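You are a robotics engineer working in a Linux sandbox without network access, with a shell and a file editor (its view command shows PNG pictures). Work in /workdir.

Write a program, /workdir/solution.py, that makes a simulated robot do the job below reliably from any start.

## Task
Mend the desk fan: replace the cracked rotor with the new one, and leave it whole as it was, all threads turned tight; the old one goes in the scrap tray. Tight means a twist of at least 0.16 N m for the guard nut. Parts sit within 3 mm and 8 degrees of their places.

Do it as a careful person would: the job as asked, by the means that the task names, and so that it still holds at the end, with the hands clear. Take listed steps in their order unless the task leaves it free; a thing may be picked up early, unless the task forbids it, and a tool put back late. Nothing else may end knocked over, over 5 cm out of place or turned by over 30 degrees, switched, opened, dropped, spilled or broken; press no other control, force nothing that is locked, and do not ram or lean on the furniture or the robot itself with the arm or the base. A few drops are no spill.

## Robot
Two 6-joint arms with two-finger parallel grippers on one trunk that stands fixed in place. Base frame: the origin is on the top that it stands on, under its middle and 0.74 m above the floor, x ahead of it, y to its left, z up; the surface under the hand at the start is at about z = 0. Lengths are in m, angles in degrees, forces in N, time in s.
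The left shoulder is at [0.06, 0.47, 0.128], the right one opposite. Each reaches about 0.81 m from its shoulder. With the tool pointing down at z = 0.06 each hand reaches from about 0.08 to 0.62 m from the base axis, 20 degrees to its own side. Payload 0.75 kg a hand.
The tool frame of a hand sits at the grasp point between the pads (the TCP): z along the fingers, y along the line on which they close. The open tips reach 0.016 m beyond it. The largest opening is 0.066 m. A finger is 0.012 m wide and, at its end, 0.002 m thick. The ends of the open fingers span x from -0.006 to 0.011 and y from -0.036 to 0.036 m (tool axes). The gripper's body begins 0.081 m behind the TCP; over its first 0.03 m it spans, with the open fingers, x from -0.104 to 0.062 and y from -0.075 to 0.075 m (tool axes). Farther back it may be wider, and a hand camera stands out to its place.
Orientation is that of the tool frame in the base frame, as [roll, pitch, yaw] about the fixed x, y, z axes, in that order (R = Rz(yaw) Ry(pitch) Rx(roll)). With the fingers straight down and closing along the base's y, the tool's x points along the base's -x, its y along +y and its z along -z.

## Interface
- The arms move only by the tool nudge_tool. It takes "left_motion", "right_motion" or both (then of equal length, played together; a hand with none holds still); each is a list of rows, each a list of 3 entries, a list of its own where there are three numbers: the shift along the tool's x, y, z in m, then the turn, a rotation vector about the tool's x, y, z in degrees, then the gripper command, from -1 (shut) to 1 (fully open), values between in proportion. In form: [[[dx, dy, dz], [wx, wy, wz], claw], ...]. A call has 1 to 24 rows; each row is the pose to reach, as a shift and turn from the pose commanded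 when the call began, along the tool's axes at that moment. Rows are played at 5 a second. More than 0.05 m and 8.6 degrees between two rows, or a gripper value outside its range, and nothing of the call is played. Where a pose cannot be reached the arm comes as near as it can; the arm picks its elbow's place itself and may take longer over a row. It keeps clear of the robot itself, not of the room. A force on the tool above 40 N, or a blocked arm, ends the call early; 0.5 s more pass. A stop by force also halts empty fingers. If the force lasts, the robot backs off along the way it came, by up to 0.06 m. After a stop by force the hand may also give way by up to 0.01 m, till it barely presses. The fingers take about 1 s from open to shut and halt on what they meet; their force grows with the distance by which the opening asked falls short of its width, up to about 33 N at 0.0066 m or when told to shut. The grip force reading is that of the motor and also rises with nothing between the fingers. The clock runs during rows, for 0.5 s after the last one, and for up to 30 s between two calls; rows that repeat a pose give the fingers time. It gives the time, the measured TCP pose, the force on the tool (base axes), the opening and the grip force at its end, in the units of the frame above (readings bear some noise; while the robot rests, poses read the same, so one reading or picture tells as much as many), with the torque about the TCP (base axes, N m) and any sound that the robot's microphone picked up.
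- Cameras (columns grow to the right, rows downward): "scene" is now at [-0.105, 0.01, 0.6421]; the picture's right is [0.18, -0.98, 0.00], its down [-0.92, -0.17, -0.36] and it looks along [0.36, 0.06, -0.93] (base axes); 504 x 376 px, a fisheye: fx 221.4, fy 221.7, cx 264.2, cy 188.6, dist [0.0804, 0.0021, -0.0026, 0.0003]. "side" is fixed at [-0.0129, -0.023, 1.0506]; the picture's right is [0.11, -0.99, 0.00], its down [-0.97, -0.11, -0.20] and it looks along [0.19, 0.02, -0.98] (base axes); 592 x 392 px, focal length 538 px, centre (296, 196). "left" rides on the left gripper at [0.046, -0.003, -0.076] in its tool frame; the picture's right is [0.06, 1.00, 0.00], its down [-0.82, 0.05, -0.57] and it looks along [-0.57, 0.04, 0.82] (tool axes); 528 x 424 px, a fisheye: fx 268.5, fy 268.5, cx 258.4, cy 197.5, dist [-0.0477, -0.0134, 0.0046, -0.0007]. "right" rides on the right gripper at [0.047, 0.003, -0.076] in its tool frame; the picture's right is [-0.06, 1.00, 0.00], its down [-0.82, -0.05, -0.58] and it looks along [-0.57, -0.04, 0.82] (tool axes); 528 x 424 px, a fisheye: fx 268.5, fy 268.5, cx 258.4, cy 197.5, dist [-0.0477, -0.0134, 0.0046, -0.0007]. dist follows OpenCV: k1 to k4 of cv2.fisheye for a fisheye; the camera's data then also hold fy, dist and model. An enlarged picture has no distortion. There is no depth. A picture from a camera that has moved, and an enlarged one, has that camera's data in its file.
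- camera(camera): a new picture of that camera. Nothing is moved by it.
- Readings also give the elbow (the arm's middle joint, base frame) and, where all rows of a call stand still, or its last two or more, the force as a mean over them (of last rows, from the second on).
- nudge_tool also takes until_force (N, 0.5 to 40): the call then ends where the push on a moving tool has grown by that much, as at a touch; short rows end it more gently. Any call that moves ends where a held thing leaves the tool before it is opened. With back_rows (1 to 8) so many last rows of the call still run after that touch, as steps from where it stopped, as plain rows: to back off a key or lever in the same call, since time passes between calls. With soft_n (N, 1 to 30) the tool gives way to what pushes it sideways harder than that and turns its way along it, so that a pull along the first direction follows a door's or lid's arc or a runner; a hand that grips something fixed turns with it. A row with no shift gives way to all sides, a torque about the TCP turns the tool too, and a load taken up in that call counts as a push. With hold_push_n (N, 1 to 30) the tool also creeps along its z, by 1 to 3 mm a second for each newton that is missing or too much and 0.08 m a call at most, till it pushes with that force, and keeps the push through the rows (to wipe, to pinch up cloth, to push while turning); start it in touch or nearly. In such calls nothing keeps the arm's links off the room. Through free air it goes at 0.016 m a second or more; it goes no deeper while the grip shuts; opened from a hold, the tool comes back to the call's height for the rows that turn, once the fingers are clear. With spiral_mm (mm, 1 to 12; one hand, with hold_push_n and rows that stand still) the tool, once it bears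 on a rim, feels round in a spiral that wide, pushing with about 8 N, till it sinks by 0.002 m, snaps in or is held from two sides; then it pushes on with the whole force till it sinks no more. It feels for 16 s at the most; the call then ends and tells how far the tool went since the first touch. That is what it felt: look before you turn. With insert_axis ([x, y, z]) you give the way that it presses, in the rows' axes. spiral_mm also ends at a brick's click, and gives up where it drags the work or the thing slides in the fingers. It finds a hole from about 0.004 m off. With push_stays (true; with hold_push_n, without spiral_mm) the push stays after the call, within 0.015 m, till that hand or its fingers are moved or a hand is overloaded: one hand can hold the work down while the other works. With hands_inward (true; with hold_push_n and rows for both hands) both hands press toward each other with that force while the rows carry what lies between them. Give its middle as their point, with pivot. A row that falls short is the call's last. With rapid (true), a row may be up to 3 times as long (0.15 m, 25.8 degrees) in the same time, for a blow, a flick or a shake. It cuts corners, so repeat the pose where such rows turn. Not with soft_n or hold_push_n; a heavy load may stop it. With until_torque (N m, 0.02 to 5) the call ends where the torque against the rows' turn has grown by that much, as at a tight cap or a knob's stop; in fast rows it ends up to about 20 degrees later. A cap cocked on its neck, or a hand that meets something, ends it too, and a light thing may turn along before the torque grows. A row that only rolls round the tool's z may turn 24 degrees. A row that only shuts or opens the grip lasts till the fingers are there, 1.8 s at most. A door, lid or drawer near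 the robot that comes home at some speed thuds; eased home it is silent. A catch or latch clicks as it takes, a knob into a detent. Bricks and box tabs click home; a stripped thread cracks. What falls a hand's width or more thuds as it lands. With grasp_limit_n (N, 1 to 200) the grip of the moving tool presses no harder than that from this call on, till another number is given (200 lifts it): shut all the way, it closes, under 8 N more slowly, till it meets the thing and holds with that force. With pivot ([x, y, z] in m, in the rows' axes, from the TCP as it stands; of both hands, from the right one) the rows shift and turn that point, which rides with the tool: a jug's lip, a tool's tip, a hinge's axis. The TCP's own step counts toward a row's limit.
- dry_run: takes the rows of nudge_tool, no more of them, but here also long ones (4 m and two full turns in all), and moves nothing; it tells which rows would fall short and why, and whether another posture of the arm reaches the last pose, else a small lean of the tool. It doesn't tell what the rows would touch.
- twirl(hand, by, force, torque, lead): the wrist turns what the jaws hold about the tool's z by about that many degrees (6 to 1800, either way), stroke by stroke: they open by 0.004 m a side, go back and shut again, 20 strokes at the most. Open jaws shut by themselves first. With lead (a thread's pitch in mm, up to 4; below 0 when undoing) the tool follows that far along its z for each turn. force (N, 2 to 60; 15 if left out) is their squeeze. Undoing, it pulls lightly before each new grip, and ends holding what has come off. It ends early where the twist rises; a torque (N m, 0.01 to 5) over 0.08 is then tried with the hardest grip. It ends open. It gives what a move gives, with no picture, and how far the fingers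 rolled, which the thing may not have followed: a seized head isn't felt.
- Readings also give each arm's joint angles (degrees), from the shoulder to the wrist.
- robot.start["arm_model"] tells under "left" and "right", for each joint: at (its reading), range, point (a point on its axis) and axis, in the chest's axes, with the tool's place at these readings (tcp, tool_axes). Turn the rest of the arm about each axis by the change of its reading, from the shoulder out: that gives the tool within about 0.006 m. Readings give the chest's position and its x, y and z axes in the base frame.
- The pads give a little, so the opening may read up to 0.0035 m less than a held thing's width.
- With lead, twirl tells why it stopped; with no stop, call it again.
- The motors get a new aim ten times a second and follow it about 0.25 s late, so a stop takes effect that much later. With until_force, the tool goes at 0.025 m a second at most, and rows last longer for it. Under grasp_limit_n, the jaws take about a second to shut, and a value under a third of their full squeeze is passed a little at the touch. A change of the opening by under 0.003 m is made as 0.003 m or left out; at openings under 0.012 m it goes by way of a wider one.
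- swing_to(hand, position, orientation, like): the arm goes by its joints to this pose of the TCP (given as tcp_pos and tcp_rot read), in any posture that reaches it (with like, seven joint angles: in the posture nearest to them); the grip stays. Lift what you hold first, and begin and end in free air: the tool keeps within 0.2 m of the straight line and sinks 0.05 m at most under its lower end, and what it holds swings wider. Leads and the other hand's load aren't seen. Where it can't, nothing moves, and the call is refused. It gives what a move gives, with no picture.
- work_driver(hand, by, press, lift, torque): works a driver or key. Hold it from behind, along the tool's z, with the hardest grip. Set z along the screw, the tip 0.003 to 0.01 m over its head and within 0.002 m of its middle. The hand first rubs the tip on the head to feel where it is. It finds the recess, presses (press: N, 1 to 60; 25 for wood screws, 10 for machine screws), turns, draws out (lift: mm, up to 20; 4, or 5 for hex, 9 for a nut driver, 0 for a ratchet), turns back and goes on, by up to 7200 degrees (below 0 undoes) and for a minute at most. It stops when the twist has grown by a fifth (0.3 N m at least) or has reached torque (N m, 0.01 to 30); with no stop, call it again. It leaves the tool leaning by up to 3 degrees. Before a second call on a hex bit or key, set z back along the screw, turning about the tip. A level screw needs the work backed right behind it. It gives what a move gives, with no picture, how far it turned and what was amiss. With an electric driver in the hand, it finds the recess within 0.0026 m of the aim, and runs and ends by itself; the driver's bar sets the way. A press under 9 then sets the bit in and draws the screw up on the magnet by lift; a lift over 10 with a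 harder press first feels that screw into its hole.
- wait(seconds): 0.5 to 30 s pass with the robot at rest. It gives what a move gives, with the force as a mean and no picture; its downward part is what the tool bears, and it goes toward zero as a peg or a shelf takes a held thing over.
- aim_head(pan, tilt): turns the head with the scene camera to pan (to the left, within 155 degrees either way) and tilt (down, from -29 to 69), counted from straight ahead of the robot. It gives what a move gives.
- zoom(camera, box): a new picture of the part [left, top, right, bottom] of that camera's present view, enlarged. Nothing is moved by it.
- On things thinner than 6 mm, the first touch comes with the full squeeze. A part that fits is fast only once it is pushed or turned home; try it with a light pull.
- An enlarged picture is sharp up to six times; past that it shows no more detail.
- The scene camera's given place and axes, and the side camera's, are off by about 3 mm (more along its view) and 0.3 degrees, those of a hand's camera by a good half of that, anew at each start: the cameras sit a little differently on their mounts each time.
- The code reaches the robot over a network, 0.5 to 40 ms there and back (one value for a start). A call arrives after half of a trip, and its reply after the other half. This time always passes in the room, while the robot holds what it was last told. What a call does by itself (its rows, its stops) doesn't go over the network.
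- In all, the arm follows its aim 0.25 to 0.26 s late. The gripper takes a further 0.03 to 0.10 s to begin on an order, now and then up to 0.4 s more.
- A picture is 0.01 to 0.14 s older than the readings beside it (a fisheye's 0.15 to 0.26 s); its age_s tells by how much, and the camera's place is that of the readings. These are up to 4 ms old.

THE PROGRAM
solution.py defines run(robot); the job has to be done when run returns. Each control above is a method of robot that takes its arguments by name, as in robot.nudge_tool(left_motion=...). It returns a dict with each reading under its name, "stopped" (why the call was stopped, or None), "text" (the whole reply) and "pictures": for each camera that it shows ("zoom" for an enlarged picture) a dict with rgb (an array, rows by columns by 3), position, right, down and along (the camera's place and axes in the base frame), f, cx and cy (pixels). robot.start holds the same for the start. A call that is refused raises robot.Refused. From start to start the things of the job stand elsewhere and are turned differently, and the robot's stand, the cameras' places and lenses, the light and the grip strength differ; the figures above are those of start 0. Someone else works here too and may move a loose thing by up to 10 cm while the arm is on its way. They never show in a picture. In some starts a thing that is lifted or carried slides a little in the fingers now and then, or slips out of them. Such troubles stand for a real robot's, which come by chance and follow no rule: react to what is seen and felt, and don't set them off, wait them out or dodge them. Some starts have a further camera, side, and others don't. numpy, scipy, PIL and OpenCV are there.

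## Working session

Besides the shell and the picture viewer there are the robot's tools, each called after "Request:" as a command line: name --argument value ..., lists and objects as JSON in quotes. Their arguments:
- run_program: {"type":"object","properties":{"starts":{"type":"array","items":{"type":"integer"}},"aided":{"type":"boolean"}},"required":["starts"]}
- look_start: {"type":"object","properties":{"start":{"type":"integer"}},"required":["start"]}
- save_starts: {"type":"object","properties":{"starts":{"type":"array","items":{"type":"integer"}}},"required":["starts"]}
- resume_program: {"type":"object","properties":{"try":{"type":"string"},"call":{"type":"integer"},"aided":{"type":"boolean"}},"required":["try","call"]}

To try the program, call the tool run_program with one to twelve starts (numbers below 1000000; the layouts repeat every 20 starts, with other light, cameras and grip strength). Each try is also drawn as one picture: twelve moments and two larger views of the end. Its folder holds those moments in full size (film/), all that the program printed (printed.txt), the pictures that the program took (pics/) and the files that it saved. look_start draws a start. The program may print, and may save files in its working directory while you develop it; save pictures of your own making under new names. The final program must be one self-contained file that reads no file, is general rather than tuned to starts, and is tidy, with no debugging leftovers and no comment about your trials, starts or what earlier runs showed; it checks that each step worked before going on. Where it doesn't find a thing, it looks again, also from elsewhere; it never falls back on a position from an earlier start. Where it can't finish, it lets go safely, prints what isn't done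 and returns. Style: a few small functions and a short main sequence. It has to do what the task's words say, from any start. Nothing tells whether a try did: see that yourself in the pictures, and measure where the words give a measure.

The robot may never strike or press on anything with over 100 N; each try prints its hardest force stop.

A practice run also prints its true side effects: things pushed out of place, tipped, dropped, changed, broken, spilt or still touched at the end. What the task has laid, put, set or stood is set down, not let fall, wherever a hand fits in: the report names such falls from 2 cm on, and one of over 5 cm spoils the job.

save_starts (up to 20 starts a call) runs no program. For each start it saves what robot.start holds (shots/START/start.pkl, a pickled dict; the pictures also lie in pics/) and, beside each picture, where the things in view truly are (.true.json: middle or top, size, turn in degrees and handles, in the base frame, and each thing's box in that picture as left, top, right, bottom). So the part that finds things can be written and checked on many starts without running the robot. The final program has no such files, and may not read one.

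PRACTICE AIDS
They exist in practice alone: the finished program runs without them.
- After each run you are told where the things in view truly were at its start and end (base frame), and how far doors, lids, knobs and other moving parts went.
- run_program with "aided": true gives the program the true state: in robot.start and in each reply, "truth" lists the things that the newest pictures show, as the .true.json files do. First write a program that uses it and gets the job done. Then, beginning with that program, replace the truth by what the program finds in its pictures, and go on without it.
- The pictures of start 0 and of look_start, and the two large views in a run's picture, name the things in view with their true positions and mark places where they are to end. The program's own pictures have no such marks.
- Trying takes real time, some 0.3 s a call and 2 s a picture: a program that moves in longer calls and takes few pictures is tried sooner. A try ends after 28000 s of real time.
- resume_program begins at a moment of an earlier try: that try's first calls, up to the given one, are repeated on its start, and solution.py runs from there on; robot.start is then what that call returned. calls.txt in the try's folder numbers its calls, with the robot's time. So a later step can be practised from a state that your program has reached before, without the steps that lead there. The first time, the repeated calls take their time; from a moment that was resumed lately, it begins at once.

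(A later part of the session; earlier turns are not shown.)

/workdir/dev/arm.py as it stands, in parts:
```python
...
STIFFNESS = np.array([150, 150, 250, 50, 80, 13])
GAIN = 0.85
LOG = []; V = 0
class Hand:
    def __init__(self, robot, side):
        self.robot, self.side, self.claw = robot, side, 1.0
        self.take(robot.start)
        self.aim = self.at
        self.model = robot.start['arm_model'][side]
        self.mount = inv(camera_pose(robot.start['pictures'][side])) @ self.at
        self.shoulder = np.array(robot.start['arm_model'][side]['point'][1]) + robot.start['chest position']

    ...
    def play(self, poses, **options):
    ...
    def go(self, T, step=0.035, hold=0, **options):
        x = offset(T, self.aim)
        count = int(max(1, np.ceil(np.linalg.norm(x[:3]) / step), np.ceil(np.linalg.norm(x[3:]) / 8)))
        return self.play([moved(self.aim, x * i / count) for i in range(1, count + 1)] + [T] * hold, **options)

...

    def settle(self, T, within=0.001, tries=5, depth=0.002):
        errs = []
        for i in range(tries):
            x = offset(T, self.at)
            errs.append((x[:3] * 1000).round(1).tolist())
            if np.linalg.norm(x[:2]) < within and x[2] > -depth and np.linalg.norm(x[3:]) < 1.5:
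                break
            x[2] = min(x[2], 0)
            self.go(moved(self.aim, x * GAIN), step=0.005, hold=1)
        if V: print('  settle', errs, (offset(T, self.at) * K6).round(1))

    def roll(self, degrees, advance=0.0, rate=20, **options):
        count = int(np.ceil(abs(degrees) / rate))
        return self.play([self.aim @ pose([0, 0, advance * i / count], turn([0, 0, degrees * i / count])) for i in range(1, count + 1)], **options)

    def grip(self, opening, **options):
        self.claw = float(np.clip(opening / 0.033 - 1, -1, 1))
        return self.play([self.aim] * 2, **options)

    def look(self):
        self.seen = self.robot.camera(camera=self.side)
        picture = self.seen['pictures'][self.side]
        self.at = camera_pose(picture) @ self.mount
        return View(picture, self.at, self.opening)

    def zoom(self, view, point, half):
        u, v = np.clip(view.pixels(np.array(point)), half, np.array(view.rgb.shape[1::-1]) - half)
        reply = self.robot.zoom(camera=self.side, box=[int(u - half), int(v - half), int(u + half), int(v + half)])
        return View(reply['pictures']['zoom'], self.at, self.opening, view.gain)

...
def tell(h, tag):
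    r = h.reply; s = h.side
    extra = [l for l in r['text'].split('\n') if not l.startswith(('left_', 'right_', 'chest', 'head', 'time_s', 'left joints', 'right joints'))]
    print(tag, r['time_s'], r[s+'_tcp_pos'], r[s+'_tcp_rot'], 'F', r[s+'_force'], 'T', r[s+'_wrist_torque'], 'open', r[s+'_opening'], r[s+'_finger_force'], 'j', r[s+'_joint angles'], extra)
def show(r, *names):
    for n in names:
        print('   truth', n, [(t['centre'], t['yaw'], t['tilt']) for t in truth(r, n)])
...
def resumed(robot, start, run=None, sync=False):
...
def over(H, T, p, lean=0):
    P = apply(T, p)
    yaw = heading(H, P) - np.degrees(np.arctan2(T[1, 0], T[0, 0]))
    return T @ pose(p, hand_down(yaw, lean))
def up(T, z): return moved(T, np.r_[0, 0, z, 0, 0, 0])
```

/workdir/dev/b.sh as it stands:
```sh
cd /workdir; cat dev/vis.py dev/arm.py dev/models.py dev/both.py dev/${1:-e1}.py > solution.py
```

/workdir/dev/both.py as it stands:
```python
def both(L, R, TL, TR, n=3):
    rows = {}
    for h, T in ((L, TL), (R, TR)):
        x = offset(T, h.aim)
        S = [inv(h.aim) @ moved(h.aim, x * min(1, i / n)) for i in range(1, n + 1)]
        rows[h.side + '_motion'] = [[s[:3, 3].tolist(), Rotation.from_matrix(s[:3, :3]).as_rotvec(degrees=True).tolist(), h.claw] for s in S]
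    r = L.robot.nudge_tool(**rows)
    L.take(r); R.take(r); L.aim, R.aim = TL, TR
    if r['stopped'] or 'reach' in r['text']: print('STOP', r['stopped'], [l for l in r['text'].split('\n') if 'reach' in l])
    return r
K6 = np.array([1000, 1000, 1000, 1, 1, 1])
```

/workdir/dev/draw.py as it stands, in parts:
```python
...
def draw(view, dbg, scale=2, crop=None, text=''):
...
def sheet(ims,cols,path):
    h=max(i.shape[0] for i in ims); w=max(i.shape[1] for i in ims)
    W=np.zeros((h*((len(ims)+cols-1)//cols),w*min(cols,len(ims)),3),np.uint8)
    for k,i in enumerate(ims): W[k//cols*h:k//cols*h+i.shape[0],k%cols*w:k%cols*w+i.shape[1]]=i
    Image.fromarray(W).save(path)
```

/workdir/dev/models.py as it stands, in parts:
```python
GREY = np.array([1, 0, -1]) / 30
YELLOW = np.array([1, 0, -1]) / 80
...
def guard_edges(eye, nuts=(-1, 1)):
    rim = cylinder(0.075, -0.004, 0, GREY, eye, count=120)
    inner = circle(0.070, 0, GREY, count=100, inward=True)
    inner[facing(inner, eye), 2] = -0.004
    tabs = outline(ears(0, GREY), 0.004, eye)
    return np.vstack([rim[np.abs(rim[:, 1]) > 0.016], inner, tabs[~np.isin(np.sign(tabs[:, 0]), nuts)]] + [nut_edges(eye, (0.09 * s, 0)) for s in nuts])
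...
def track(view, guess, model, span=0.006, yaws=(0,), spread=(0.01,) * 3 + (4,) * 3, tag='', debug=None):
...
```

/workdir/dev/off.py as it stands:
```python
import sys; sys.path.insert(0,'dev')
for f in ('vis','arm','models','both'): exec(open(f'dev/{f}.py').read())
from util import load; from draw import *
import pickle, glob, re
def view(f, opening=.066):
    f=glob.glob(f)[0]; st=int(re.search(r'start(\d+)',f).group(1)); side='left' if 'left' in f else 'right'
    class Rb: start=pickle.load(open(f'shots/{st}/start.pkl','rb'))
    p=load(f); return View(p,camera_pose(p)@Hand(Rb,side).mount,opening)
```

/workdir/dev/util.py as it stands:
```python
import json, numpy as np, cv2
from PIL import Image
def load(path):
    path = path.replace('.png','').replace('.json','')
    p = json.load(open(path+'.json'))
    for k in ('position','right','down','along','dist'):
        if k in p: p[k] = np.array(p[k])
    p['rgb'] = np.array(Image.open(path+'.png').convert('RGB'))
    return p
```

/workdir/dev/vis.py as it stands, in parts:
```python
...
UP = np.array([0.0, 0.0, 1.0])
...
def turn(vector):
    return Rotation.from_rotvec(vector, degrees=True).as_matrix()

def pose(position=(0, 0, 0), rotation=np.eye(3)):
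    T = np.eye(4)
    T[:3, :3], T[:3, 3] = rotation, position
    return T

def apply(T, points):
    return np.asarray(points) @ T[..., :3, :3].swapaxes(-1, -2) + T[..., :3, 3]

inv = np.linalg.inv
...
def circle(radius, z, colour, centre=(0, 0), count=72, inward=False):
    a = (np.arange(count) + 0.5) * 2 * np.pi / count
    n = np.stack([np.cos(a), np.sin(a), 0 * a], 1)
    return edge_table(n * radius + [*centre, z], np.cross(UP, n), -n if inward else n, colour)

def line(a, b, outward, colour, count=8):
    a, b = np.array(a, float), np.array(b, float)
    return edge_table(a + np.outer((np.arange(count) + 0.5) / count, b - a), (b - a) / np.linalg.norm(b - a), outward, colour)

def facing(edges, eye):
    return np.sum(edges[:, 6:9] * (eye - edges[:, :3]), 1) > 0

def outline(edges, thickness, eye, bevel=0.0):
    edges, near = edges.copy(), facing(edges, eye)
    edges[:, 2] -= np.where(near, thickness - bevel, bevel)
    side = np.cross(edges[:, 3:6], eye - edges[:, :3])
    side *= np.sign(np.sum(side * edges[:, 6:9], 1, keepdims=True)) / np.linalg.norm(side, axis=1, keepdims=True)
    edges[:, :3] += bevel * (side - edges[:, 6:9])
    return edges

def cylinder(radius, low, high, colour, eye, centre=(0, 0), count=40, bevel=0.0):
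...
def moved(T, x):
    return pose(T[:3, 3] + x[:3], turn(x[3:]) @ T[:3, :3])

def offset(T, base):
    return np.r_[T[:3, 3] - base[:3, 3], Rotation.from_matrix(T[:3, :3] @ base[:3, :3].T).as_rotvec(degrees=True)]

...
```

View /tmp/b.png

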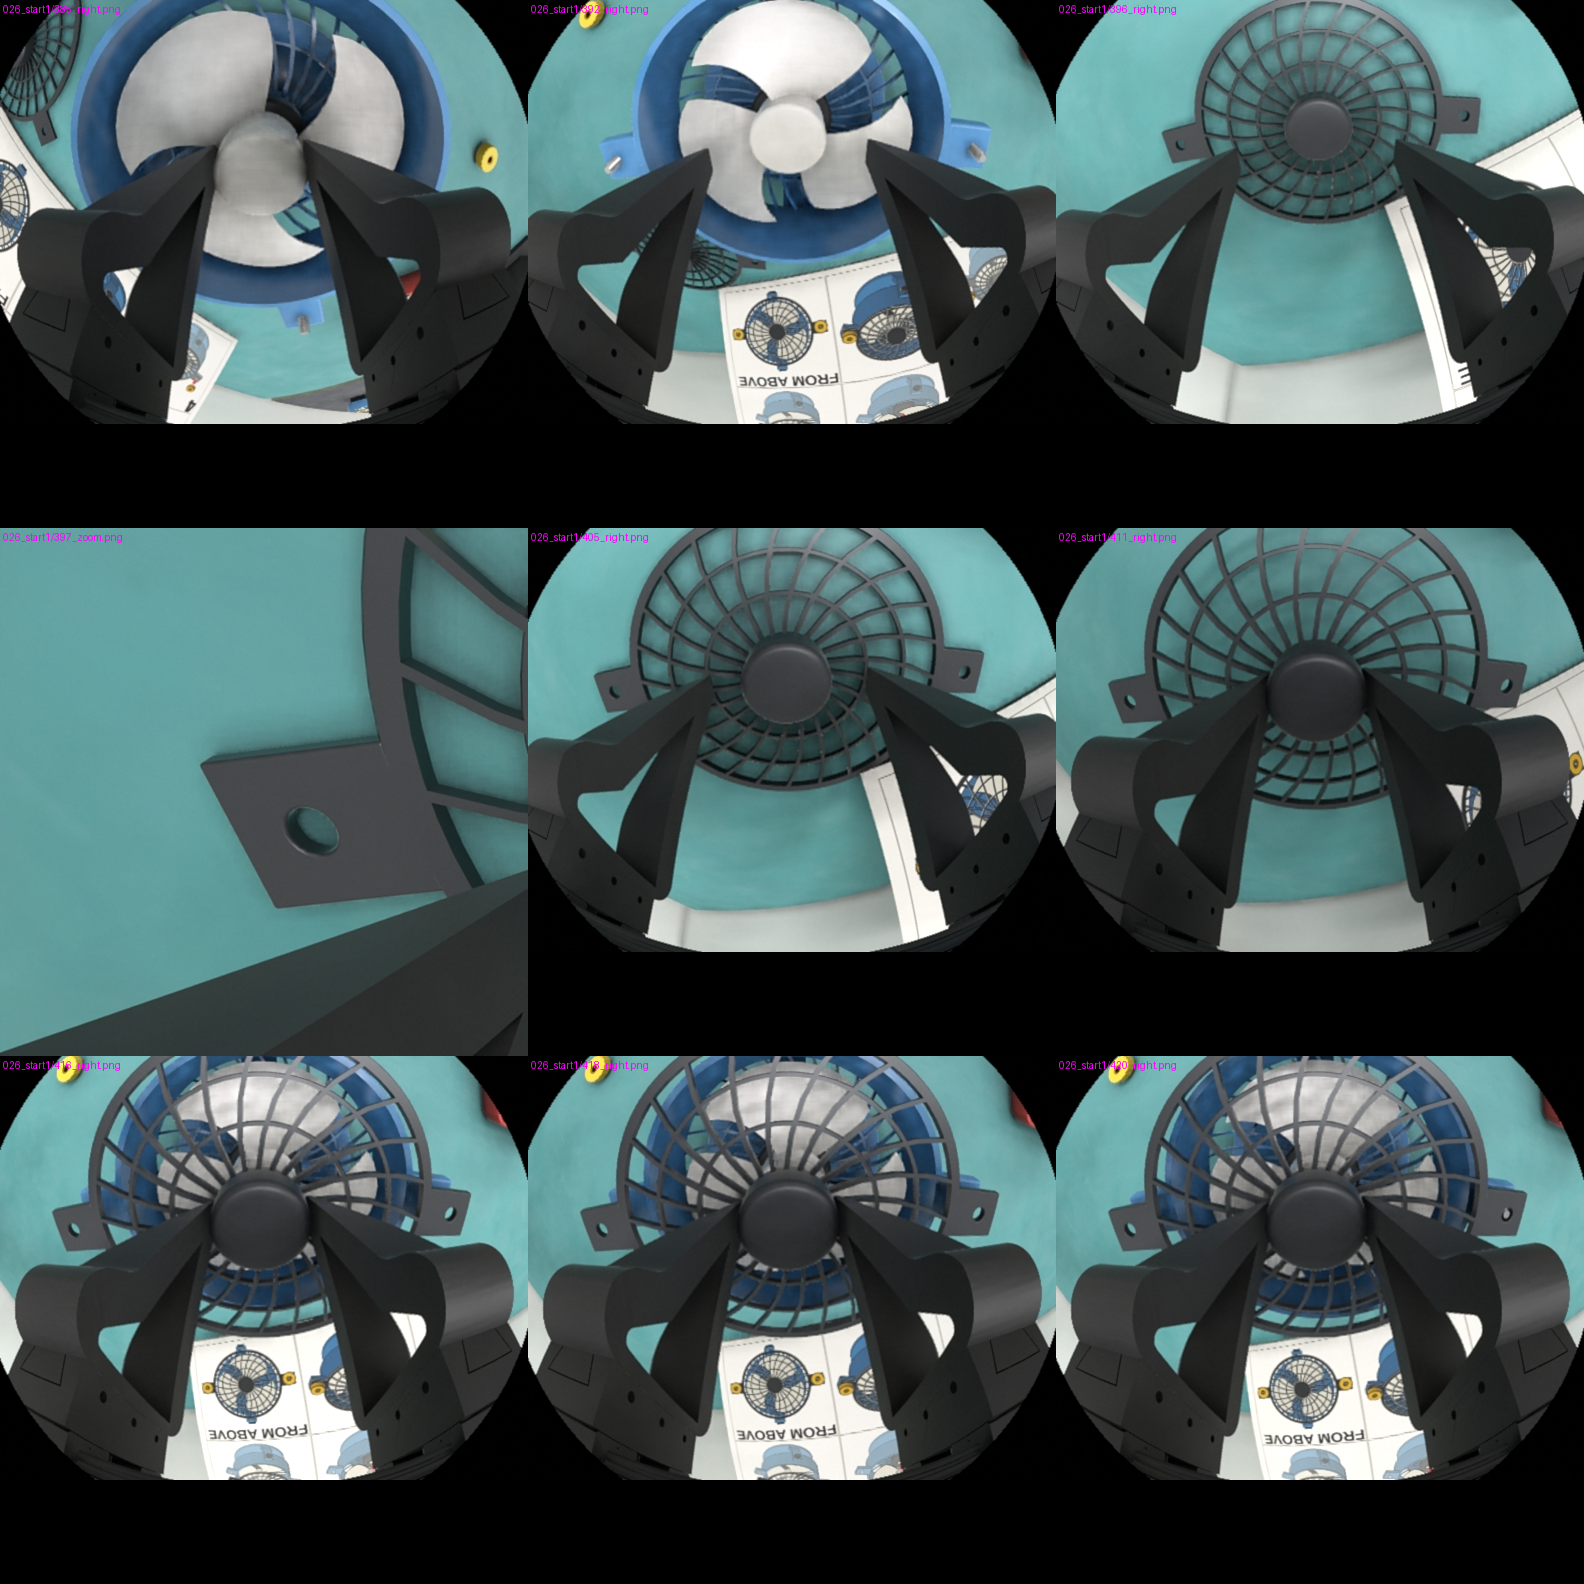

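```bash
cd /workdir; cat runs/024_start1/printed.txt | cut -c1-700; python3 - <<'E'
import pickle,numpy as np
np.set_printoptions(precision=2,suppress=True,linewidth=200)
o=pickle.load(open('runs/024_start1/hyst.pkl','rb'))
for j,c,q in o[:80]: print(j,c[j].round(2),q-c)
E
```

```text
1 0.25:0.38 0.50:0.55 0.75:1.16 1.00:1.40 1.25:1.81 1.50:1.81 1.75:1.96 2.00:1.98 2.25:2.79 2.50:2.74 2.25:2.74 2.00:2.85 1.75:2.86 1.50:2.79 1.25:2.82 1.00:2.83 0.75:2.78 0.50:2.65 0.25:2.58 0.00:2.58 -0.25:1.89 -0.50:1.82 -0.75:1.86 -1.00:1.79 -1.25:1.89 -1.50:1.84 -1.75:1.63 -2.00:1.56 -2.25:1.55 -2.50:0.23 -2.25:0.15 -2.00:0.26 -1.75:0.17 -1.50:0.21 -1.25:0.17 -1.00:0.15 -0.75:0.23 -0.50:0.15 -0.25:0.14 0.00:0.42
2 0.10:0.39 0.20:0.42 0.30:1.17 0.40:0.82 0.50:0.77 0.60:1.11 0.70:1.40 0.80:1.25 0.90:2.02 1.00:2.12 0.90:2.15 0.80:1.95 0.70:1.39 0.60:1.37 0.50:0.79 0.40:0.91 0.30:0.47 0.20:0.61 0.10:0.52 0.00:0.52 -0.10:0.31 -0.20:0.50 -0.30:0.31 -0.40:0.25 -0.50:0.25 -0.60:-0.29 -0.70:-0.94 -0.80:-0.99 -0.90:-0.99 -1.00:-1.50 -0.90:-1.57 -0.80:-1.11 -0.70:-1.11 -0.60:-0.52 -0.50:-0.12 -0.40:0.48 -0.30:0.55 -0.20:0.87 -0.10:1.06 -0.00:1.10
4 0.15:-0.58 0.30:-0.62 0.45:0.15 0.60:0.17 0.75:0.35 0.90:0.33 1.05:1.02 1.20:1.04 1.05:1.09 0.90:1.16 0.75:1.16 0.60:1.31 0.45:0.75 0.30:0.62 0.15:0.45 -0.00:0.24 -0.15:0.24 -0.30:-0.30 -0.45:-0.30 -0.60:-0.20 -0.75:-0.25 -0.90:-0.38 -1.05:-0.37 -1.20:-1.45 -1.05:-1.51 -0.90:-0.41 -0.75:-0.26 -0.60:-0.58 -0.45:-0.69 -0.30:-0.35 -0.15:-0.30 0.00:-0.34
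0 0.06:0.00 0.12:0.00 0.18:0.07 0.24:0.07 0.30:0.14 0.36:0.27 0.42:0.37 0.48:0.39 0.42:0.39 0.36:0.38 0.30:0.38 0.24:0.38 0.18:0.37 0.12:0.37 0.06:0.30 0.00:0.21 -0.06:0.15 -0.12:-0.08 -0.18:-0.09 -0.24:-0.16 -0.30:-0.25 -0.36:-0.29 -0.42:-0.38 -0.48:-0.43 -0.42:-0.44 -0.36:-0.45 -0.30:-0.46 -0.24:-0.45 -0.18:-0.44 -0.12:-0.44 -0.06:-0.35 0.00:-0.28
3 0.15:0.11 0.30:0.11 0.45:0.30 0.60:0.30 0.75:0.40 0.90:0.50 1.05:0.70 1.20:0.70 1.05:0.70 0.90:0.71 0.75:0.71 0.60:0.71 0.45:0.61 0.30:0.61 0.15:0.61 -0.00:0.20 -0.15:0.20 -0.30:0.21 -0.45:-0.60 -0.60:-0.60 -0.75:-0.60 -0.90:-0.60 -1.05:-0.90 -1.20:-0.90 -1.05:-0.90 -0.90:-0.90 -0.75:-0.90 -0.60:-0.80 -0.45:-0.80 -0.30:-0.79 -0.15:-0.20 0.00:-0.20
1 0.25 [ 0.05  0.13  0.9   0.21 -0.09  0.42]
1 0.5 [ 0.06  0.05  0.69  0.11 -0.14  0.23]
1 0.75 [ 0.06  0.41  0.56  0.11 -0.12  0.22]
1 1.0 [ 0.05  0.4   0.4   0.11 -0.    0.21]
1 1.25 [ 0.06  0.56  0.34  0.01 -0.15  0.21]
1 1.5 [ 0.07  0.31  0.36 -0.09 -0.17  0.22]
1 1.75 [ 0.08  0.21  0.39  0.01 -0.05  0.24]
1 2.0 [ 0.03 -0.02  0.67  0.11 -0.34  0.2 ]
1 2.25 [0.05 0.54 0.38 0.11 0.04 0.22]
1 2.5 [ 0.05  0.24  0.49  0.11 -0.13  0.22]
1 2.25 [ 0.05  0.49  0.54  0.11 -0.18  0.22]
1 2.0 [0.05 0.85 0.35 0.11 0.01 0.22]
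1 1.75 [0.05 1.11 0.26 0.11 0.18 0.21]
1 1.5 [ 0.08  1.29  0.73  0.01 -0.22  0.23]
1 1.25 [ 0.08  1.57  0.75  0.01 -0.18  0.23]
1 1.0 [ 0.08  1.83  0.73  0.01 -0.16  0.23]
1 0.75 [ 0.05  2.03  1.23  0.01 -0.41  0.2 ]
1 0.5 [ 0.06  2.15  1.59  0.01 -0.65  0.21]
1 0.25 [ 0.06  2.33  1.37  0.01 -0.35  0.21]
1 0.0 [ 0.06  2.58  1.12  0.01 -0.09  0.22]
1 -0.25 [ 0.06  2.14  1.13  0.01 -0.42  0.22]
1 -0.5 [ 0.06  2.32  1.21  0.01 -0.43  0.21]
1 -0.75 [ 0.06  2.61  0.52  0.01 -0.07  0.22]
1 -1.0 [0.05 2.79 0.48 0.01 0.03 0.2 ]
1 -1.25 [0.05 3.14 0.02 0.01 0.29 0.21]
1 -1.5 [ 0.05  3.34 -0.67  0.01  0.73  0.21]
1 -1.75 [ 0.03  3.38 -0.66  0.01  0.73  0.19]
1 -2.0 [ 0.05  3.56 -1.16  0.01  0.9   0.21]
1 -2.25 [ 0.04  3.8  -1.23  0.01  0.98  0.2 ]
1 -2.5 [ 0.06  2.73  0.23  0.   -0.16  0.21]
1 -2.25 [ 0.06  2.4   0.4   0.   -0.26  0.21]
1 -2.0 [0.05 2.26 0.08 0.   0.16 0.2 ]
1 -1.75 [0.04 1.92 0.2  0.   0.03 0.19]
1 -1.5 [ 0.03  1.71  0.55  0.   -0.16  0.18]
1 -1.25 [ 0.02  1.42  0.77  0.   -0.24  0.18]
1 -1.0 [ 0.01  1.15  0.79  0.   -0.25  0.16]
1 -0.75 [ 0.01  0.98  0.66  0.   -0.29  0.16]
1 -0.5 [ 0.02  0.65  0.39  0.   -0.04  0.17]
1 -0.25 [-0.01  0.39  0.54  0.   -0.28  0.14]
1 0.0 [-0.04  0.42  0.3   0.11 -0.02  0.22]
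2 0.1 [-0.05  0.39  0.29  0.11 -0.08  0.22]
2 0.2 [-0.06  0.4   0.22  0.11 -0.11  0.21]
2 0.3 [-0.06  0.42  0.87  0.11 -0.29  0.21]
2 0.4 [-0.02  0.56  0.42  0.01  0.13  0.23]
2 0.5 [-0.02  0.58  0.27  0.01  0.15  0.24]
2 0.6 [-0.04  0.49  0.51  0.01  0.    0.21]
2 0.7 [-0.02  0.47  0.7   0.01 -0.16  0.23]
2 0.8 [-0.02  0.57  0.45  0.01 -0.02  0.23]
2 0.9 [-0.02  0.47  1.12  0.01 -0.48  0.23]
2 1.0 [-0.01  0.47  1.12  0.01 -0.4   0.25]
2 0.9 [-0.01  0.47  1.25  0.01 -0.42  0.25]
2 0.8 [-0.01  0.53  1.15  0.01 -0.38  0.24]
2 0.7 [-0.04  0.55  0.69  0.01 -0.14  0.22]
2 0.6 [-0.04  0.55  0.77  0.01 -0.12  0.22]
2 0.5 [-0.03  0.68  0.29  0.01  0.23  0.23]
2 0.4 [-0.02  0.65  0.51  0.01  0.13  0.24]
2 0.3 [-0.01  0.75  0.17  0.01  0.28  0.24]
2 0.2 [-0.01  0.67  0.41  0.01  0.12  0.25]
2 0.1 [-0.01  0.71  0.42  0.01  0.17  0.24]
2 0.0 [-0.03  0.65  0.52  0.01  0.23  0.23]
2 -0.1 [-0.05  0.74  0.41  0.21  0.34  0.22]
2 -0.2 [-0.06  0.65  0.7   0.21  0.15  0.21]
2 -0.3 [-0.07  0.73  0.61  0.21 -0.04  0.2 ]
2 -0.4 [-0.04  0.77  0.65  0.11 -0.03  0.23]
2 -0.5 [-0.04  0.71  0.75  0.11 -0.16  0.23]
2 -0.6 [-0.05  0.77  0.31  0.11  0.01  0.22]
2 -0.7 [-0.04  0.98 -0.24  0.11  0.36  0.22]
2 -0.8 [-0.04  1.01 -0.19  0.11  0.38  0.22]
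2 -0.9 [-0.04  1.01 -0.09  0.11  0.38  0.22]
2 -1.0 [-0.04  1.05 -0.5   0.11  0.64  0.23]
2 -0.9 [-0.04  1.09 -0.67  0.11  0.68  0.22]
2 -0.8 [-0.02  1.08 -0.31  0.11  0.44  0.25]
2 -0.7 [-0.01  1.13 -0.41  0.11  0.48  0.25]
2 -0.6 [-0.04  1.13  0.08  0.11  0.09  0.23]
2 -0.5 [-0.04  1.13  0.38  0.11 -0.12  0.22]
2 -0.4 [-0.02  1.13  0.88  0.11 -0.41  0.25]
2 -0.3 [-0.05  1.2   0.85  0.11 -0.36  0.21]
2 -0.2 [-0.06  1.13  1.07  0.11 -0.4   0.2 ]
2 -0.1 [-0.05  1.21  1.16  0.11 -0.57  0.21]
2 -0.0 [-0.06  1.2   1.1   0.11 -0.6   0.2 ]
```

```bash
cd /workdir; cat > /tmp/t.py <<'E'
exec(open('dev/off.py').read())
ims=[]
g=pose([.4245,-.196,.004],turn([0,0,-111.6]))
for n,o in ((396,.06),(405,.06),(411,.0344),(420,.0344)):
    v=view(f'runs/026*/pics/{n}_right.png',o); d={}
    G=g if n<410 else v.tool@pose([-.0007,.0005,.0159],Rotation.from_matrix([[.0098,-.9999,.003],[-.9999,-.0098,-.0081],[.0081,-.0029,-1]]).as_matrix())
    T=track(v,G,bare_guard,debug=d)
    e=d['edges']; r=np.linalg.norm(e[:,:2],axis=1); fc=facing(e,apply(inv(T),v.eye))
    for name,m in (('outer near',(abs(r-.075)<.0005)&fc),('outer far',(abs(r-.075)<.0005)&~fc),('inner facing',(r<.071)&fc),('inner away',(r<.071)&~fc),('tab end',abs(e[:,0])>.102),('tab near',(abs(abs(e[:,1])-.012)<1e-4)&fc),('tab far',(abs(abs(e[:,1])-.012)<1e-4)&~fc)):
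        if m.sum(): print('   ',name,m.sum(),np.percentile(d['miss'][m],[25,50,75]).round(2),np.median(d['strength'][m]).round(2))
    ims.append(draw(v,d,2,(30,0,500,300),str(n)))
sheet(ims,2,'/tmp/a.png')
E
python3 /tmp/t.py
```

```text
  track  0.67 184 [-0.4  0.5 -0.9  0.9  0.4  0. ] [0.2 0.2 0.2 0.4 0.3 0.2]
    outer far 70 [-0.08 -0.02  0.05] 0.87
    inner facing 78 [-1.35 -0.97 -0.67] 0.43
    tab end 12 [-0.32 -0.22 -0.19] 0.99
    tab near 12 [-1.28 -1.12 -1.05] 0.82
    tab far 12 [-0.03 -0.01  0.01] 0.92
  track  0.76 153 [ 1.1 -0.7  0.2  1.   0.9 -0.1] [0.2 0.3 0.1 0.4 0.3 0.2]
    outer far 61 [-0.13 -0.03  0.09] 0.91
    inner facing 64 [-1.08 -0.79 -0.47] 0.37
    tab end 12 [-0.81 -0.61 -0.44] 1.08
    tab near 12 [-0.24 -0.12 -0.07] 0.77
    tab far 4 [-0.89 -0.82 -0.77] 1.02
  track  0.84 122 [-0.4 -0.2 -0.1 -0.   0.   0.1] [0.2 0.3 0.1 0.3 0.2 0.1]
    outer far 47 [-0.26 -0.18 -0.05] 1.05
    inner facing 54 [-0.95 -0.78 -0.42] 0.75
    tab end 9 [-1.53 -0.12 -0.04] 1.04
    tab near 12 [-0.16 -0.05  0.21] 0.89
  track  0.75 122 [-0.6 -0.2  0.  -0.1 -0.4  0.1] [0.2 0.3 0.2 0.3 0.2 0.2]
    outer far 47 [-1.21 -0.31 -0.11] 0.9
    inner facing 54 [-0.85 -0.53 -0.05] 0.78
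    tab end 9 [-1.63 -0.17 -0.08] 0.92
    tab near 12 [-0.28 -0.09  0.06] 0.97
```

View /tmp/a.png

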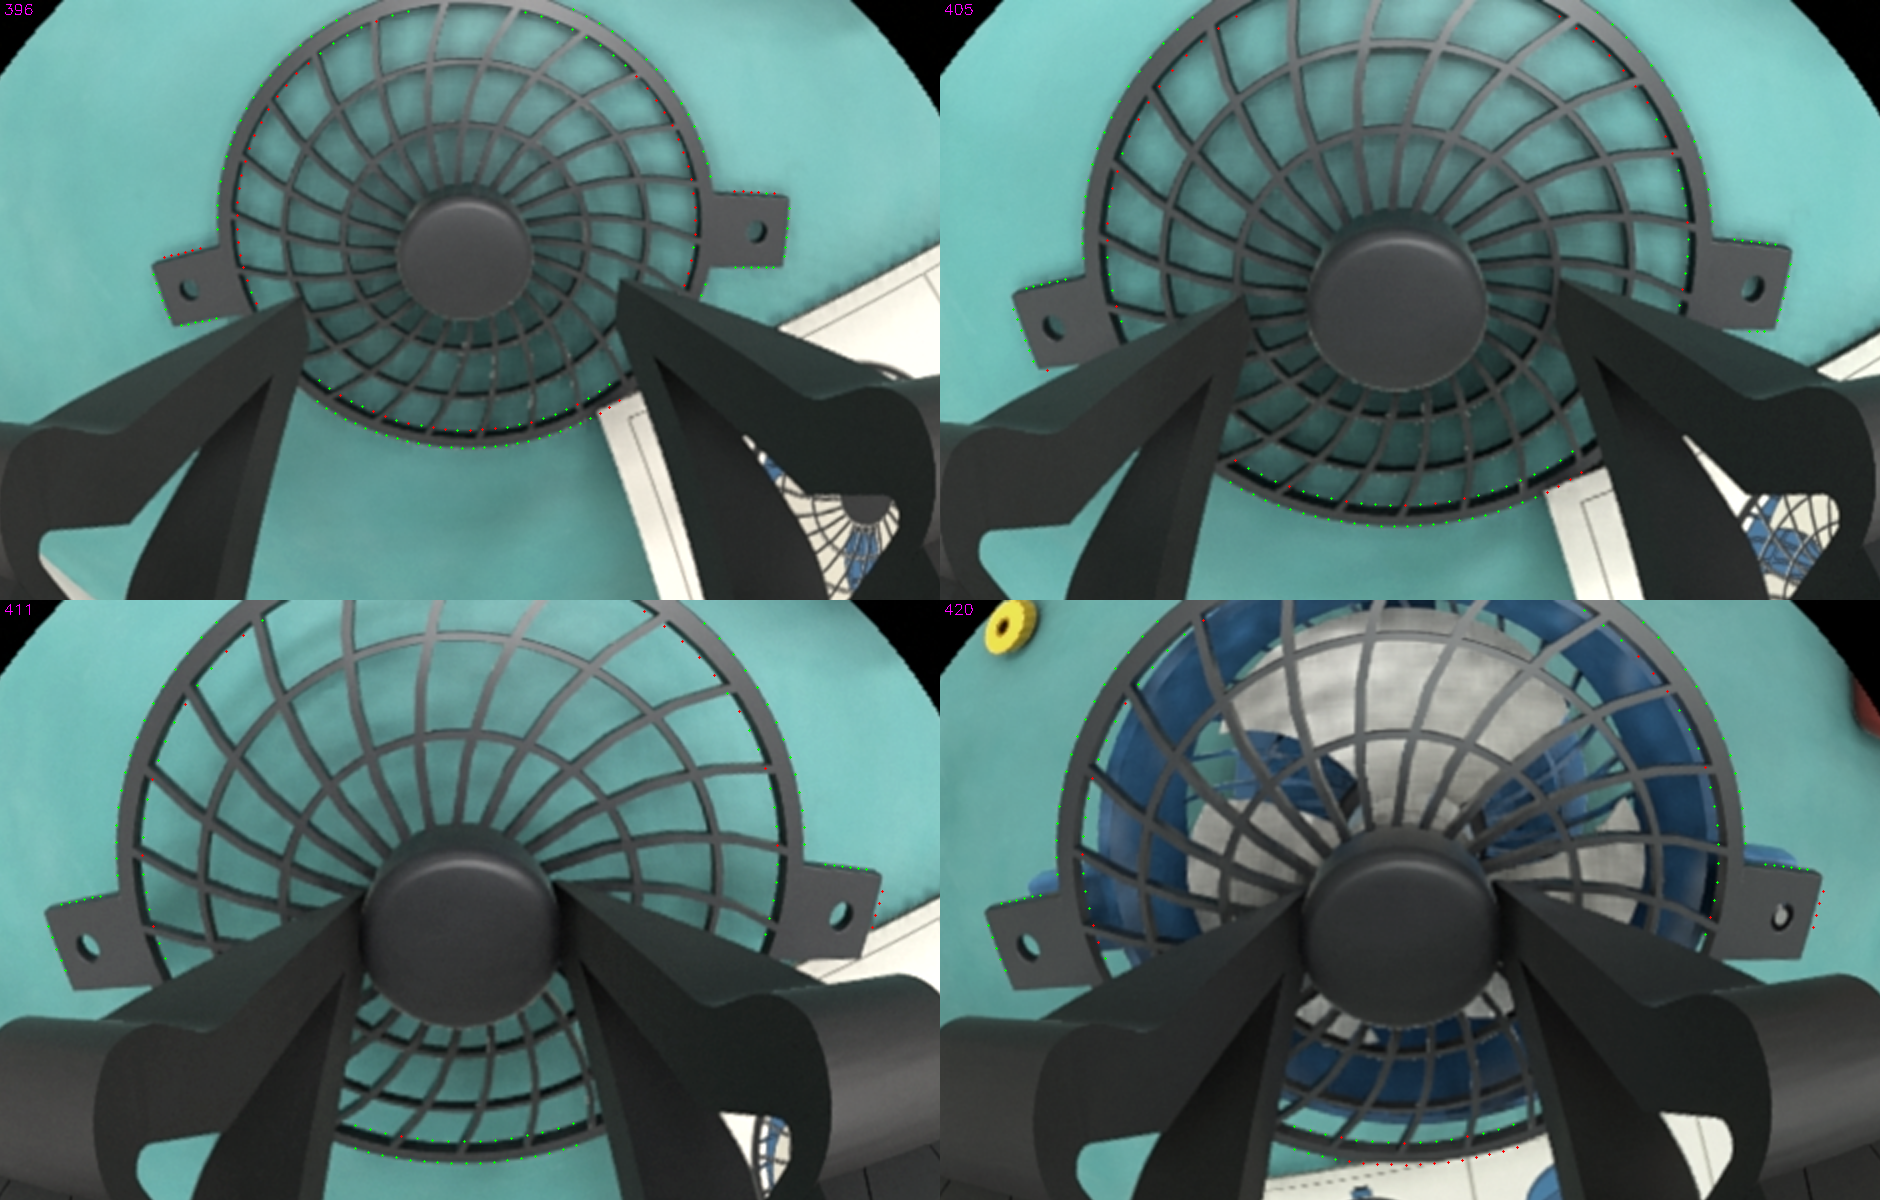

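```bash
cd /workdir; cat > /tmp/t.py <<'E'
exec(open('dev/off.py').read())
import itertools
GREY=np.array([.6,0,-1])/45
g=pose([.4245,-.196,.004],turn([0,0,-111.6]))
def mk(ri,th,hw,end):
    def model(eye):
        rim = cylinder(0.075, -th, 0, GREY, eye, count=120)
        inner = circle(ri, 0, GREY, count=100, inward=True); inner[facing(inner, eye), 2] = -th
        t=np.vstack([line((end * s, -0.01, 0), (end * s, 0.01, 0), (s, 0, 0), GREY, 8) for s in (-1, 1)] + [line((0.08 * s, hw * t, 0), (0.1 * s, hw * t, 0), (0, t, 0), GREY, 8) for s in (-1, 1) for t in (-1, 1)])
        return np.vstack([rim[np.abs(rim[:, 1]) > 0.016], inner, outline(t,th,eye)])
    return model
V_=[]
for n,o in ((396,.06),(405,.06),(411,.0344),(420,.0344)):
    v=view(f'runs/026*/pics/{n}_right.png',o)
    G=g if n<410 else v.tool@pose([-.0007,.0005,.0159],Rotation.from_matrix([[.0098,-.9999,.003],[-.9999,-.0098,-.0081],[.0081,-.0029,-1]]).as_matrix())
    V_.append((v,G))
for ri,th,hw,end in ((.0704,.004,.012,.102),(.0704,.003,.0118,.102),(.0702,.003,.0118,.102),(.0705,.0035,.0117,.102)):
  print(ri,th,hw,end)
  for v,G in V_:
    d={}; T=track(v,G,mk(ri,th,hw,end),debug=d)
    e=d['edges']; r=np.linalg.norm(e[:,:2],axis=1); fc=facing(e,apply(inv(T),v.eye)); s=''
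    for name,m in (('outer',(abs(r-.075)<.0005)&~fc),('inner',(r<.071)&fc),('end',abs(e[:,0])>.101),('near',(abs(abs(e[:,1])-hw)<1e-5)&fc),('far',(abs(abs(e[:,1])-hw)<1e-5)&~fc)):
        if m.sum(): s+=f"  {name} {np.median(d['miss'][m]):.2f}/{np.median(d['strength'][m]):.1f}"
    print(s)
E
python3 /tmp/t.py
```

```text
0.0704 0.004 0.012 0.102
  track  0.86 195 [-0.3  0.5 -0.6  1.1  0.7  0.1] [0.2 0.2 0.2 0.3 0.3 0.1]
  outer -0.01/0.8  inner 0.13/0.6  end 0.10/1.0  near -0.25/0.8  far -0.25/0.8
  track  0.91 162 [ 0.8 -0.8  0.2  1.1  0.6 -0. ] [0.1 0.2 0.1 0.2 0.2 0.1]
  outer -0.02/0.8  inner -0.01/0.6  end 0.04/1.1  near -0.01/0.9  far -0.66/1.0
  track  0.95 131 [-0.5  0.2 -0.2 -0.6 -0.  -0. ] [0.1 0.2 0.1 0.2 0.2 0.1]
  outer -0.06/1.1  inner -0.03/1.0  end -0.01/1.1  near -0.00/1.0
  track  0.9 129 [-0.6  0.1 -0.3 -0.5 -0.2 -0. ] [0.1 0.2 0.1 0.2 0.2 0.1]
  outer -0.09/0.9  inner -0.09/0.8  end 0.05/1.0  near 0.02/0.9
0.0704 0.003 0.0118 0.102
  track  0.8 195 [-0.4  0.7 -0.7  1.   0.8  0. ] [0.2 0.2 0.2 0.3 0.3 0.1]
  outer 0.06/0.8  inner 0.62/0.5  end 0.14/1.0  near 0.17/0.9  far 0.38/0.8
  track  0.8 164 [ 0.4 -0.5  0.1  0.9  0.4 -0.1] [0.1 0.2 0.1 0.2 0.2 0.1]
  outer 0.04/0.8  inner 0.90/0.6  end 0.16/1.1  near 0.09/0.9  far 0.52/0.9
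  track  0.88 129 [-0.8  0.5 -0.6 -1.  -0.2 -0.1] [0.2 0.3 0.1 0.3 0.2 0.1]
  outer 0.13/1.1  inner 0.84/1.0  end 0.10/1.1  near 0.02/1.0
  track  0.79 128 [-1.   0.6 -0.5 -0.9 -0.3 -0.1] [0.1 0.3 0.1 0.3 0.2 0.1]
  outer 0.09/0.9  inner 0.72/0.8  end 0.11/1.0  near 0.03/0.9
0.0702 0.003 0.0118 0.102
  track  0.85 195 [-0.4  0.7 -0.7  0.9  0.7  0. ] [0.2 0.2 0.2 0.3 0.3 0.1]
  outer 0.05/0.8  inner 0.39/0.5  end 0.16/1.0  near 0.16/0.9  far 0.36/0.8
  track  0.91 164 [ 0.5 -0.5  0.   0.9  0.4 -0.1] [0.1 0.2 0.1 0.2 0.2 0.1]
  outer 0.08/0.8  inner 0.55/0.6  end 0.23/1.1  near 0.07/0.9  far 0.53/0.9
  track  0.93 129 [-0.8  0.5 -0.6 -1.  -0.2 -0.1] [0.1 0.2 0.1 0.3 0.2 0.1]
  outer 0.19/1.0  inner 0.42/1.0  end 0.16/1.1  near 0.03/1.0
  track  0.89 129 [-0.9  0.5 -0.6 -0.9 -0.4 -0.1] [0.1 0.3 0.1 0.3 0.2 0.1]
  outer 0.13/0.9  inner 0.41/0.8  end 0.17/1.0  near 0.04/0.9
0.0705 0.0035 0.0117 0.102
  track  0.81 194 [-0.4  0.6 -0.7  1.   0.7  0. ] [0.2 0.2 0.2 0.3 0.3 0.1]
  outer 0.02/0.8  inner 0.46/0.5  end 0.13/1.0  near 0.18/0.9  far 0.47/0.8
  track  0.86 166 [ 0.5 -0.5  0.1  0.9  0.4 -0.1] [0.1 0.2 0.1 0.2 0.2 0.1]
  outer 0.06/0.8  inner 0.45/0.6  end 0.17/1.1  near 0.07/0.9  far 0.59/0.9
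  track  0.93 129 [-0.8  0.4 -0.6 -0.9 -0.2 -0.1] [0.1 0.3 0.1 0.3 0.2 0.1]
  outer 0.17/1.0  inner 0.37/1.0  end 0.17/1.1  near 0.02/1.0
  track  0.85 128 [-0.9  0.5 -0.5 -0.9 -0.3 -0.1] [0.1 0.3 0.1 0.3 0.2 0.1]
  outer 0.10/0.9  inner 0.32/0.8  end 0.15/1.0  near 0.04/0.9
```

```bash
cd /workdir; python3 - <<'E'
s=open('dev/models.py').read()
s=s.replace("GREY = np.array([1, 0, -1]) / 30","GREY = np.array([0.6, 0, -1]) / 45").replace("circle(0.070, 0, GREY","circle(0.0704, 0, GREY")
open('dev/models.py','w').write(s)
s=open('dev/arm.py').read()
a=s.index('    def settle(self'); b=s.index('    def roll(')
s=s[:a]+'''    def raised(self, T, degrees):
        axis = np.cross(T[:3, 3] - self.shoulder, UP)
        R = turn(axis * degrees / np.linalg.norm(axis))
        return pose(self.shoulder - R @ self.shoulder, R) @ T

    def lower(self, T):
        """Arrive from above, so that the shoulder's play is always taken up the same way."""
        aim = moved(T, self.bias)
        x = offset(self.raised(aim, 3.5), self.aim)
        count = int(max(1, np.ceil(np.linalg.norm(x[:3]) / 0.035), np.ceil(np.linalg.norm(x[3:]) / 8)))
        return self.play([moved(self.aim, x * i / count) for i in range(1, count + 1)] + [self.raised(aim, a) for a in (3.5, 2, 1, 0.5, 0.2, 0, 0)])

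    def settle(self, T, within=0.001, tries=5, depth=0.002):
        errs = []
        for i in range(tries):
            x = offset(T, self.at)
            errs.append((x[:3] * 1000).round(1).tolist())
            if np.linalg.norm(x[:2]) < within and abs(x[2]) < depth and np.linalg.norm(x[3:]) < 1.5:
                break
            self.lower(T)
            self.bias += GAIN * offset(T, self.at)
        if V: print('  settle', errs, (offset(T, self.at) * K6).round(1), (self.bias * K6).round(1))

'''+s[b:]
s=s.replace("        self.aim = self.at\n        self.model","        self.aim, self.bias = self.at, np.array([0, 0, 0.004, 0, 0, 0])\n        self.model").replace("GAIN = 0.85","GAIN = 0.7")
open('dev/arm.py','w').write(s)
E
cat > dev/e1.py <<'E'
def yaw_of(T): return np.degrees(np.arctan2(T[1, 0], T[0, 0]))
def run(robot):
    global V; V = 1
    L, R = resumed(robot, 1, run='026')
    fan = pose([.3065, -.0052, .0986], Rotation.from_matrix([[-0.2679, 0.9633, 0.0185], [-0.9634, -0.2677, -0.0128], [-0.0074, -0.0212, 0.9997]]).as_matrix())
    held = pose([-.0007,.0005,.0159],Rotation.from_matrix([[.0098,-.9999,.003],[-.9999,-.0098,-.0081],[.0081,-.0029,-1]]).as_matrix())
    R.go(up(R.aim, .04), hold=1)
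    held = inv(R.at) @ track(R.look(), R.at @ held, bare_guard, .003, tag='held')
    def see():
        v = R.look()
        part = track(v, R.at @ held, bare_guard, .003, tag='held')
        print('rel', (offset(inv(fan) @ part, np.eye(4)) * K6).round(1), R.force); show(R.seen, 'desk fan', 'fan guard')
    R.settle(up(fan, .017) @ inv(held), .0005); see()
    for i in range(6):
        R.go(moved(R.aim, np.r_[0, 0, -.005, 0, 0, 0]), hold=1); see()
    R.grip(.06); R.go(up(R.aim, .05), hold=1)
    fan = track(R.look(), fan, bare_guard, tag='on'); show(R.seen, 'desk fan', 'fan guard')
    nut = pose([.145, -.129, 0])
    R.go(up(R.aim, .06)); R.go(over(R, nut, [0, 0, .2])); R.go(over(R, nut, [0, 0, .08]))
    for z in (.06, .035, .02):
        R.settle(over(R, nut, [0, 0, z]))
        v = R.look(); nut = track(v, nut, nut_edges, .015 if z > .05 else .003, spread=(.01,) * 3 + (.1,) * 3, tag='nut')
    R.settle(over(R, nut, [0, 0, .02]), .0005)
    R.grip(0); tell(R, 'grip'); R.go(up(R.aim, .06), hold=1)
    v = R.look(); held = inv(R.at) @ track(v, R.at @ pose([0, 0, .02], turn([180, 0, 0])), nut_edges, .003, spread=(.01,) * 3 + (.1,) * 3, tag='held'); print(held)
    R.zoom(v, apply(R.at, [0, 0, .01]), 60)
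    R.go(up(R.aim, .12)); R.go(over(R, fan, [.09, 0, .09]))
    R.settle(over(R, fan, [.09, 0, .035])); v = R.look(); track(v, fan, bare_guard, tag='on')
E
sh dev/b.sh; tail -1 runs/026_start1/calls.txt
```

```text
365 457.0 s camera
```

Request:
resume_program --try "026_start1" --call 365 --aided true

```text
start 1: the program ran to its end; ended at 508 s after 45 calls; force stops 0; side effects: df nut is still touched; picture: runs/027_start1/film.png
truly, at the start (base frame, m): desk fan middle [0.292, 0.001, 0.053], turned -127.0 degrees; fan guard middle [0.292, 0.001, 0.104], turned -127.0 degrees; new rotor middle [0.252, -0.238, 0.014], turned -105.0 degrees; guard nut middle [0.346, 0.073, 0.106], turned -127.0 degrees; guard nut middle [0.237, -0.07, 0.106], turned -127.0 degrees; cracked rotor middle [0.289, 0.001, 0.078], turned -127.0 degrees; scrap tray top [0.26, 0.326, 0.004], turned -105.0 degrees; scrap tray middle [0.26, 0.326, 0.015], turned -105.0 degrees; leaflet middle [0.596, 0.017, 0.133], turned -92.0 degrees
truly, at the end (base frame, m): desk fan middle [0.308, -0.006, 0.053], turned -109.0 degrees; fan guard middle [0.307, -0.007, 0.104], turned -109.0 degrees; new rotor middle [0.306, -0.008, 0.078], turned -93.0 degrees; guard nut middle [0.144, 0.127, 0.008], turned -133.0 degrees; guard nut middle [0.285, -0.092, 0.118], turned -153.0 degrees; cracked rotor middle [0.251, 0.312, 0.018], turned -63.0 degrees; scrap tray top [0.26, 0.326, 0.004], turned -105.0 degrees; scrap tray middle [0.26, 0.326, 0.015], turned -105.0 degrees; leaflet middle [0.599, 0.017, 0.133], turned -92.0 degrees
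rack held 0.7 123 [-0.2 -0.2 -0.1 -0.2  0.1 -0. ] [0.2 0.3 0.1 0.4 0.2 0.2]
rel [ 0.5  0.2  1.9 -0.1 -0.1 -0.1] [2.3 7.3 5.6]
   truth desk fan [([0.308, -0.006, 0.053], -109.0, 0)]
   truth fan guard [([0.307, -0.007, 0.105], -109.0, 0)]
  track held 0.89 123 [-0.2 -0.3 -0.  -0.1  0.3  0. ] [0.2 0.3 0.1 0.4 0.2 0.2]
rel [ 0.1  0.5  0.3 -0.2  0.   0. ] [ 4.8  9.  11.3]
   truth desk fan [([0.308, -0.006, 0.053], -109.0, 0)]
   truth fan guard [([0.308, -0.007, 0.104], -109.0, 0)]
  track held 0.9 124 [-0.2 -0.2  0.  -0.5  0.4 -0. ] [0.2 0.3 0.1 0.3 0.2 0.1]
rel [-0.1  0.6  0.5 -0.2 -0.1 -0.1] [ 4.4  8.8 16.5]
   truth desk fan [([0.308, -0.006, 0.053], -109.0, 0)]
   truth fan guard [([0.308, -0.007, 0.104], -109.0, 0)]
  track held 0.91 124 [-0.2 -0.3 -0.1 -1.   0.7  0. ] [0.2 0.3 0.1 0.3 0.2 0.2]
rel [-0.   0.8  0.3 -0.2 -0.1 -0. ] [ 5.7  9.8 22.7]
   truth desk fan [([0.308, -0.006, 0.053], -109.0, 0)]
   truth fan guard [([0.308, -0.007, 0.104], -109.0, 0)]
  track on 0.92 166 [-0.4  0.1  0.6 -0.1  0.1  0.2] [0.2 0.3 0.2 0.3 0.3 0.2]
   truth desk fan [([0.308, -0.006, 0.053], -109.0, 0)]
   truth fan guard [([0.307, -0.007, 0.104], -109.0, 0)]
  settle [[1.6, 1.4, -21.2], [0.5, 0.6, -3.6], [-0.6, 0.2, -2.2], [-0.3, -0.3, -0.9]] [-0.3 -0.3 -0.9 -0.1 -0.1 -0. ] [ 1.2  1.7  0.7  0.2 -0.1 -0.2]
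  track nut 0.91 46 [-3.8  1.3  4.8  0.  -0.  -0. ] [0.2 0.4 0.9 0.1 0.1 0.1]
  settle [[-4.3, 1.1, -21.2], [-0.6, -0.9, -0.3], [-0.5, -0.2, 0.5]] [-0.5 -0.2  0.5  0.1 -0.1 -0.2] [ 0.5  0.9  0.8  0.2 -0.1 -0.1]
  track nut 0.98 46 [ 0.2  0.  -1.2 -0.  -0.  -0. ] [0.1 0.3 0.6 0.1 0.1 0.1]
  settle [[-0.5, 0.1, -15.5], [-0.4, -0.2, -0.1]] [-0.4 -0.2 -0.1 -0.1  0.1  0.1] [ 0.2  0.8  0.8  0.2 -0.1 -0. ]
  track nut 0.91 46 [ 0.2 -0.2 -0.9 -0.   0.   0. ] [0.1 0.3 0.5 0.1 0.1 0.1]
  settle [[-0.3, 0.1, -1.0]] [-0.3  0.1 -1.   0.1  0.1  0.1] [ 0.2  0.8  0.8  0.2 -0.1 -0. ]
grip 497.1 [0.1414, -0.1279, 0.0226] [-179.9, 0.0, -103.4] F [-0.2, 3.0, 9.6] T [-0.52, -0.02, 0.04] open 0.0248 32.8 j [76.7, 11.4, 0.0, 117.3, -0.1, 51.3, 0.1] []
  track held 1.0 20 [-0.4  0.8 -0.2  0.   0.  -0. ] [0.3 0.3 0.6 0.1 0.1 0.1]
[[ 1.     -0.      0.     -0.0007]
 [-0.     -1.     -0.      0.0005]
 [ 0.      0.     -1.      0.0202]
 [ 0.      0.      0.      1.    ]]
  settle [[-0.6, 2.0, -49.9], [-0.5, 1.0, 1.7], [1.1, 0.6, 2.1], [0.5, -0.8, -0.1]] [ 0.5 -0.8 -0.1  0.  -0.1 -0. ] [ 1.1  1.4  3.4  0.5 -0.2 -0. ]
  track on 0.73 68 [-5.1  2.8  0.4 -0.  -0.1 -0.6] [1.2 0.7 1.3 0.5 1.3 0.8]
```

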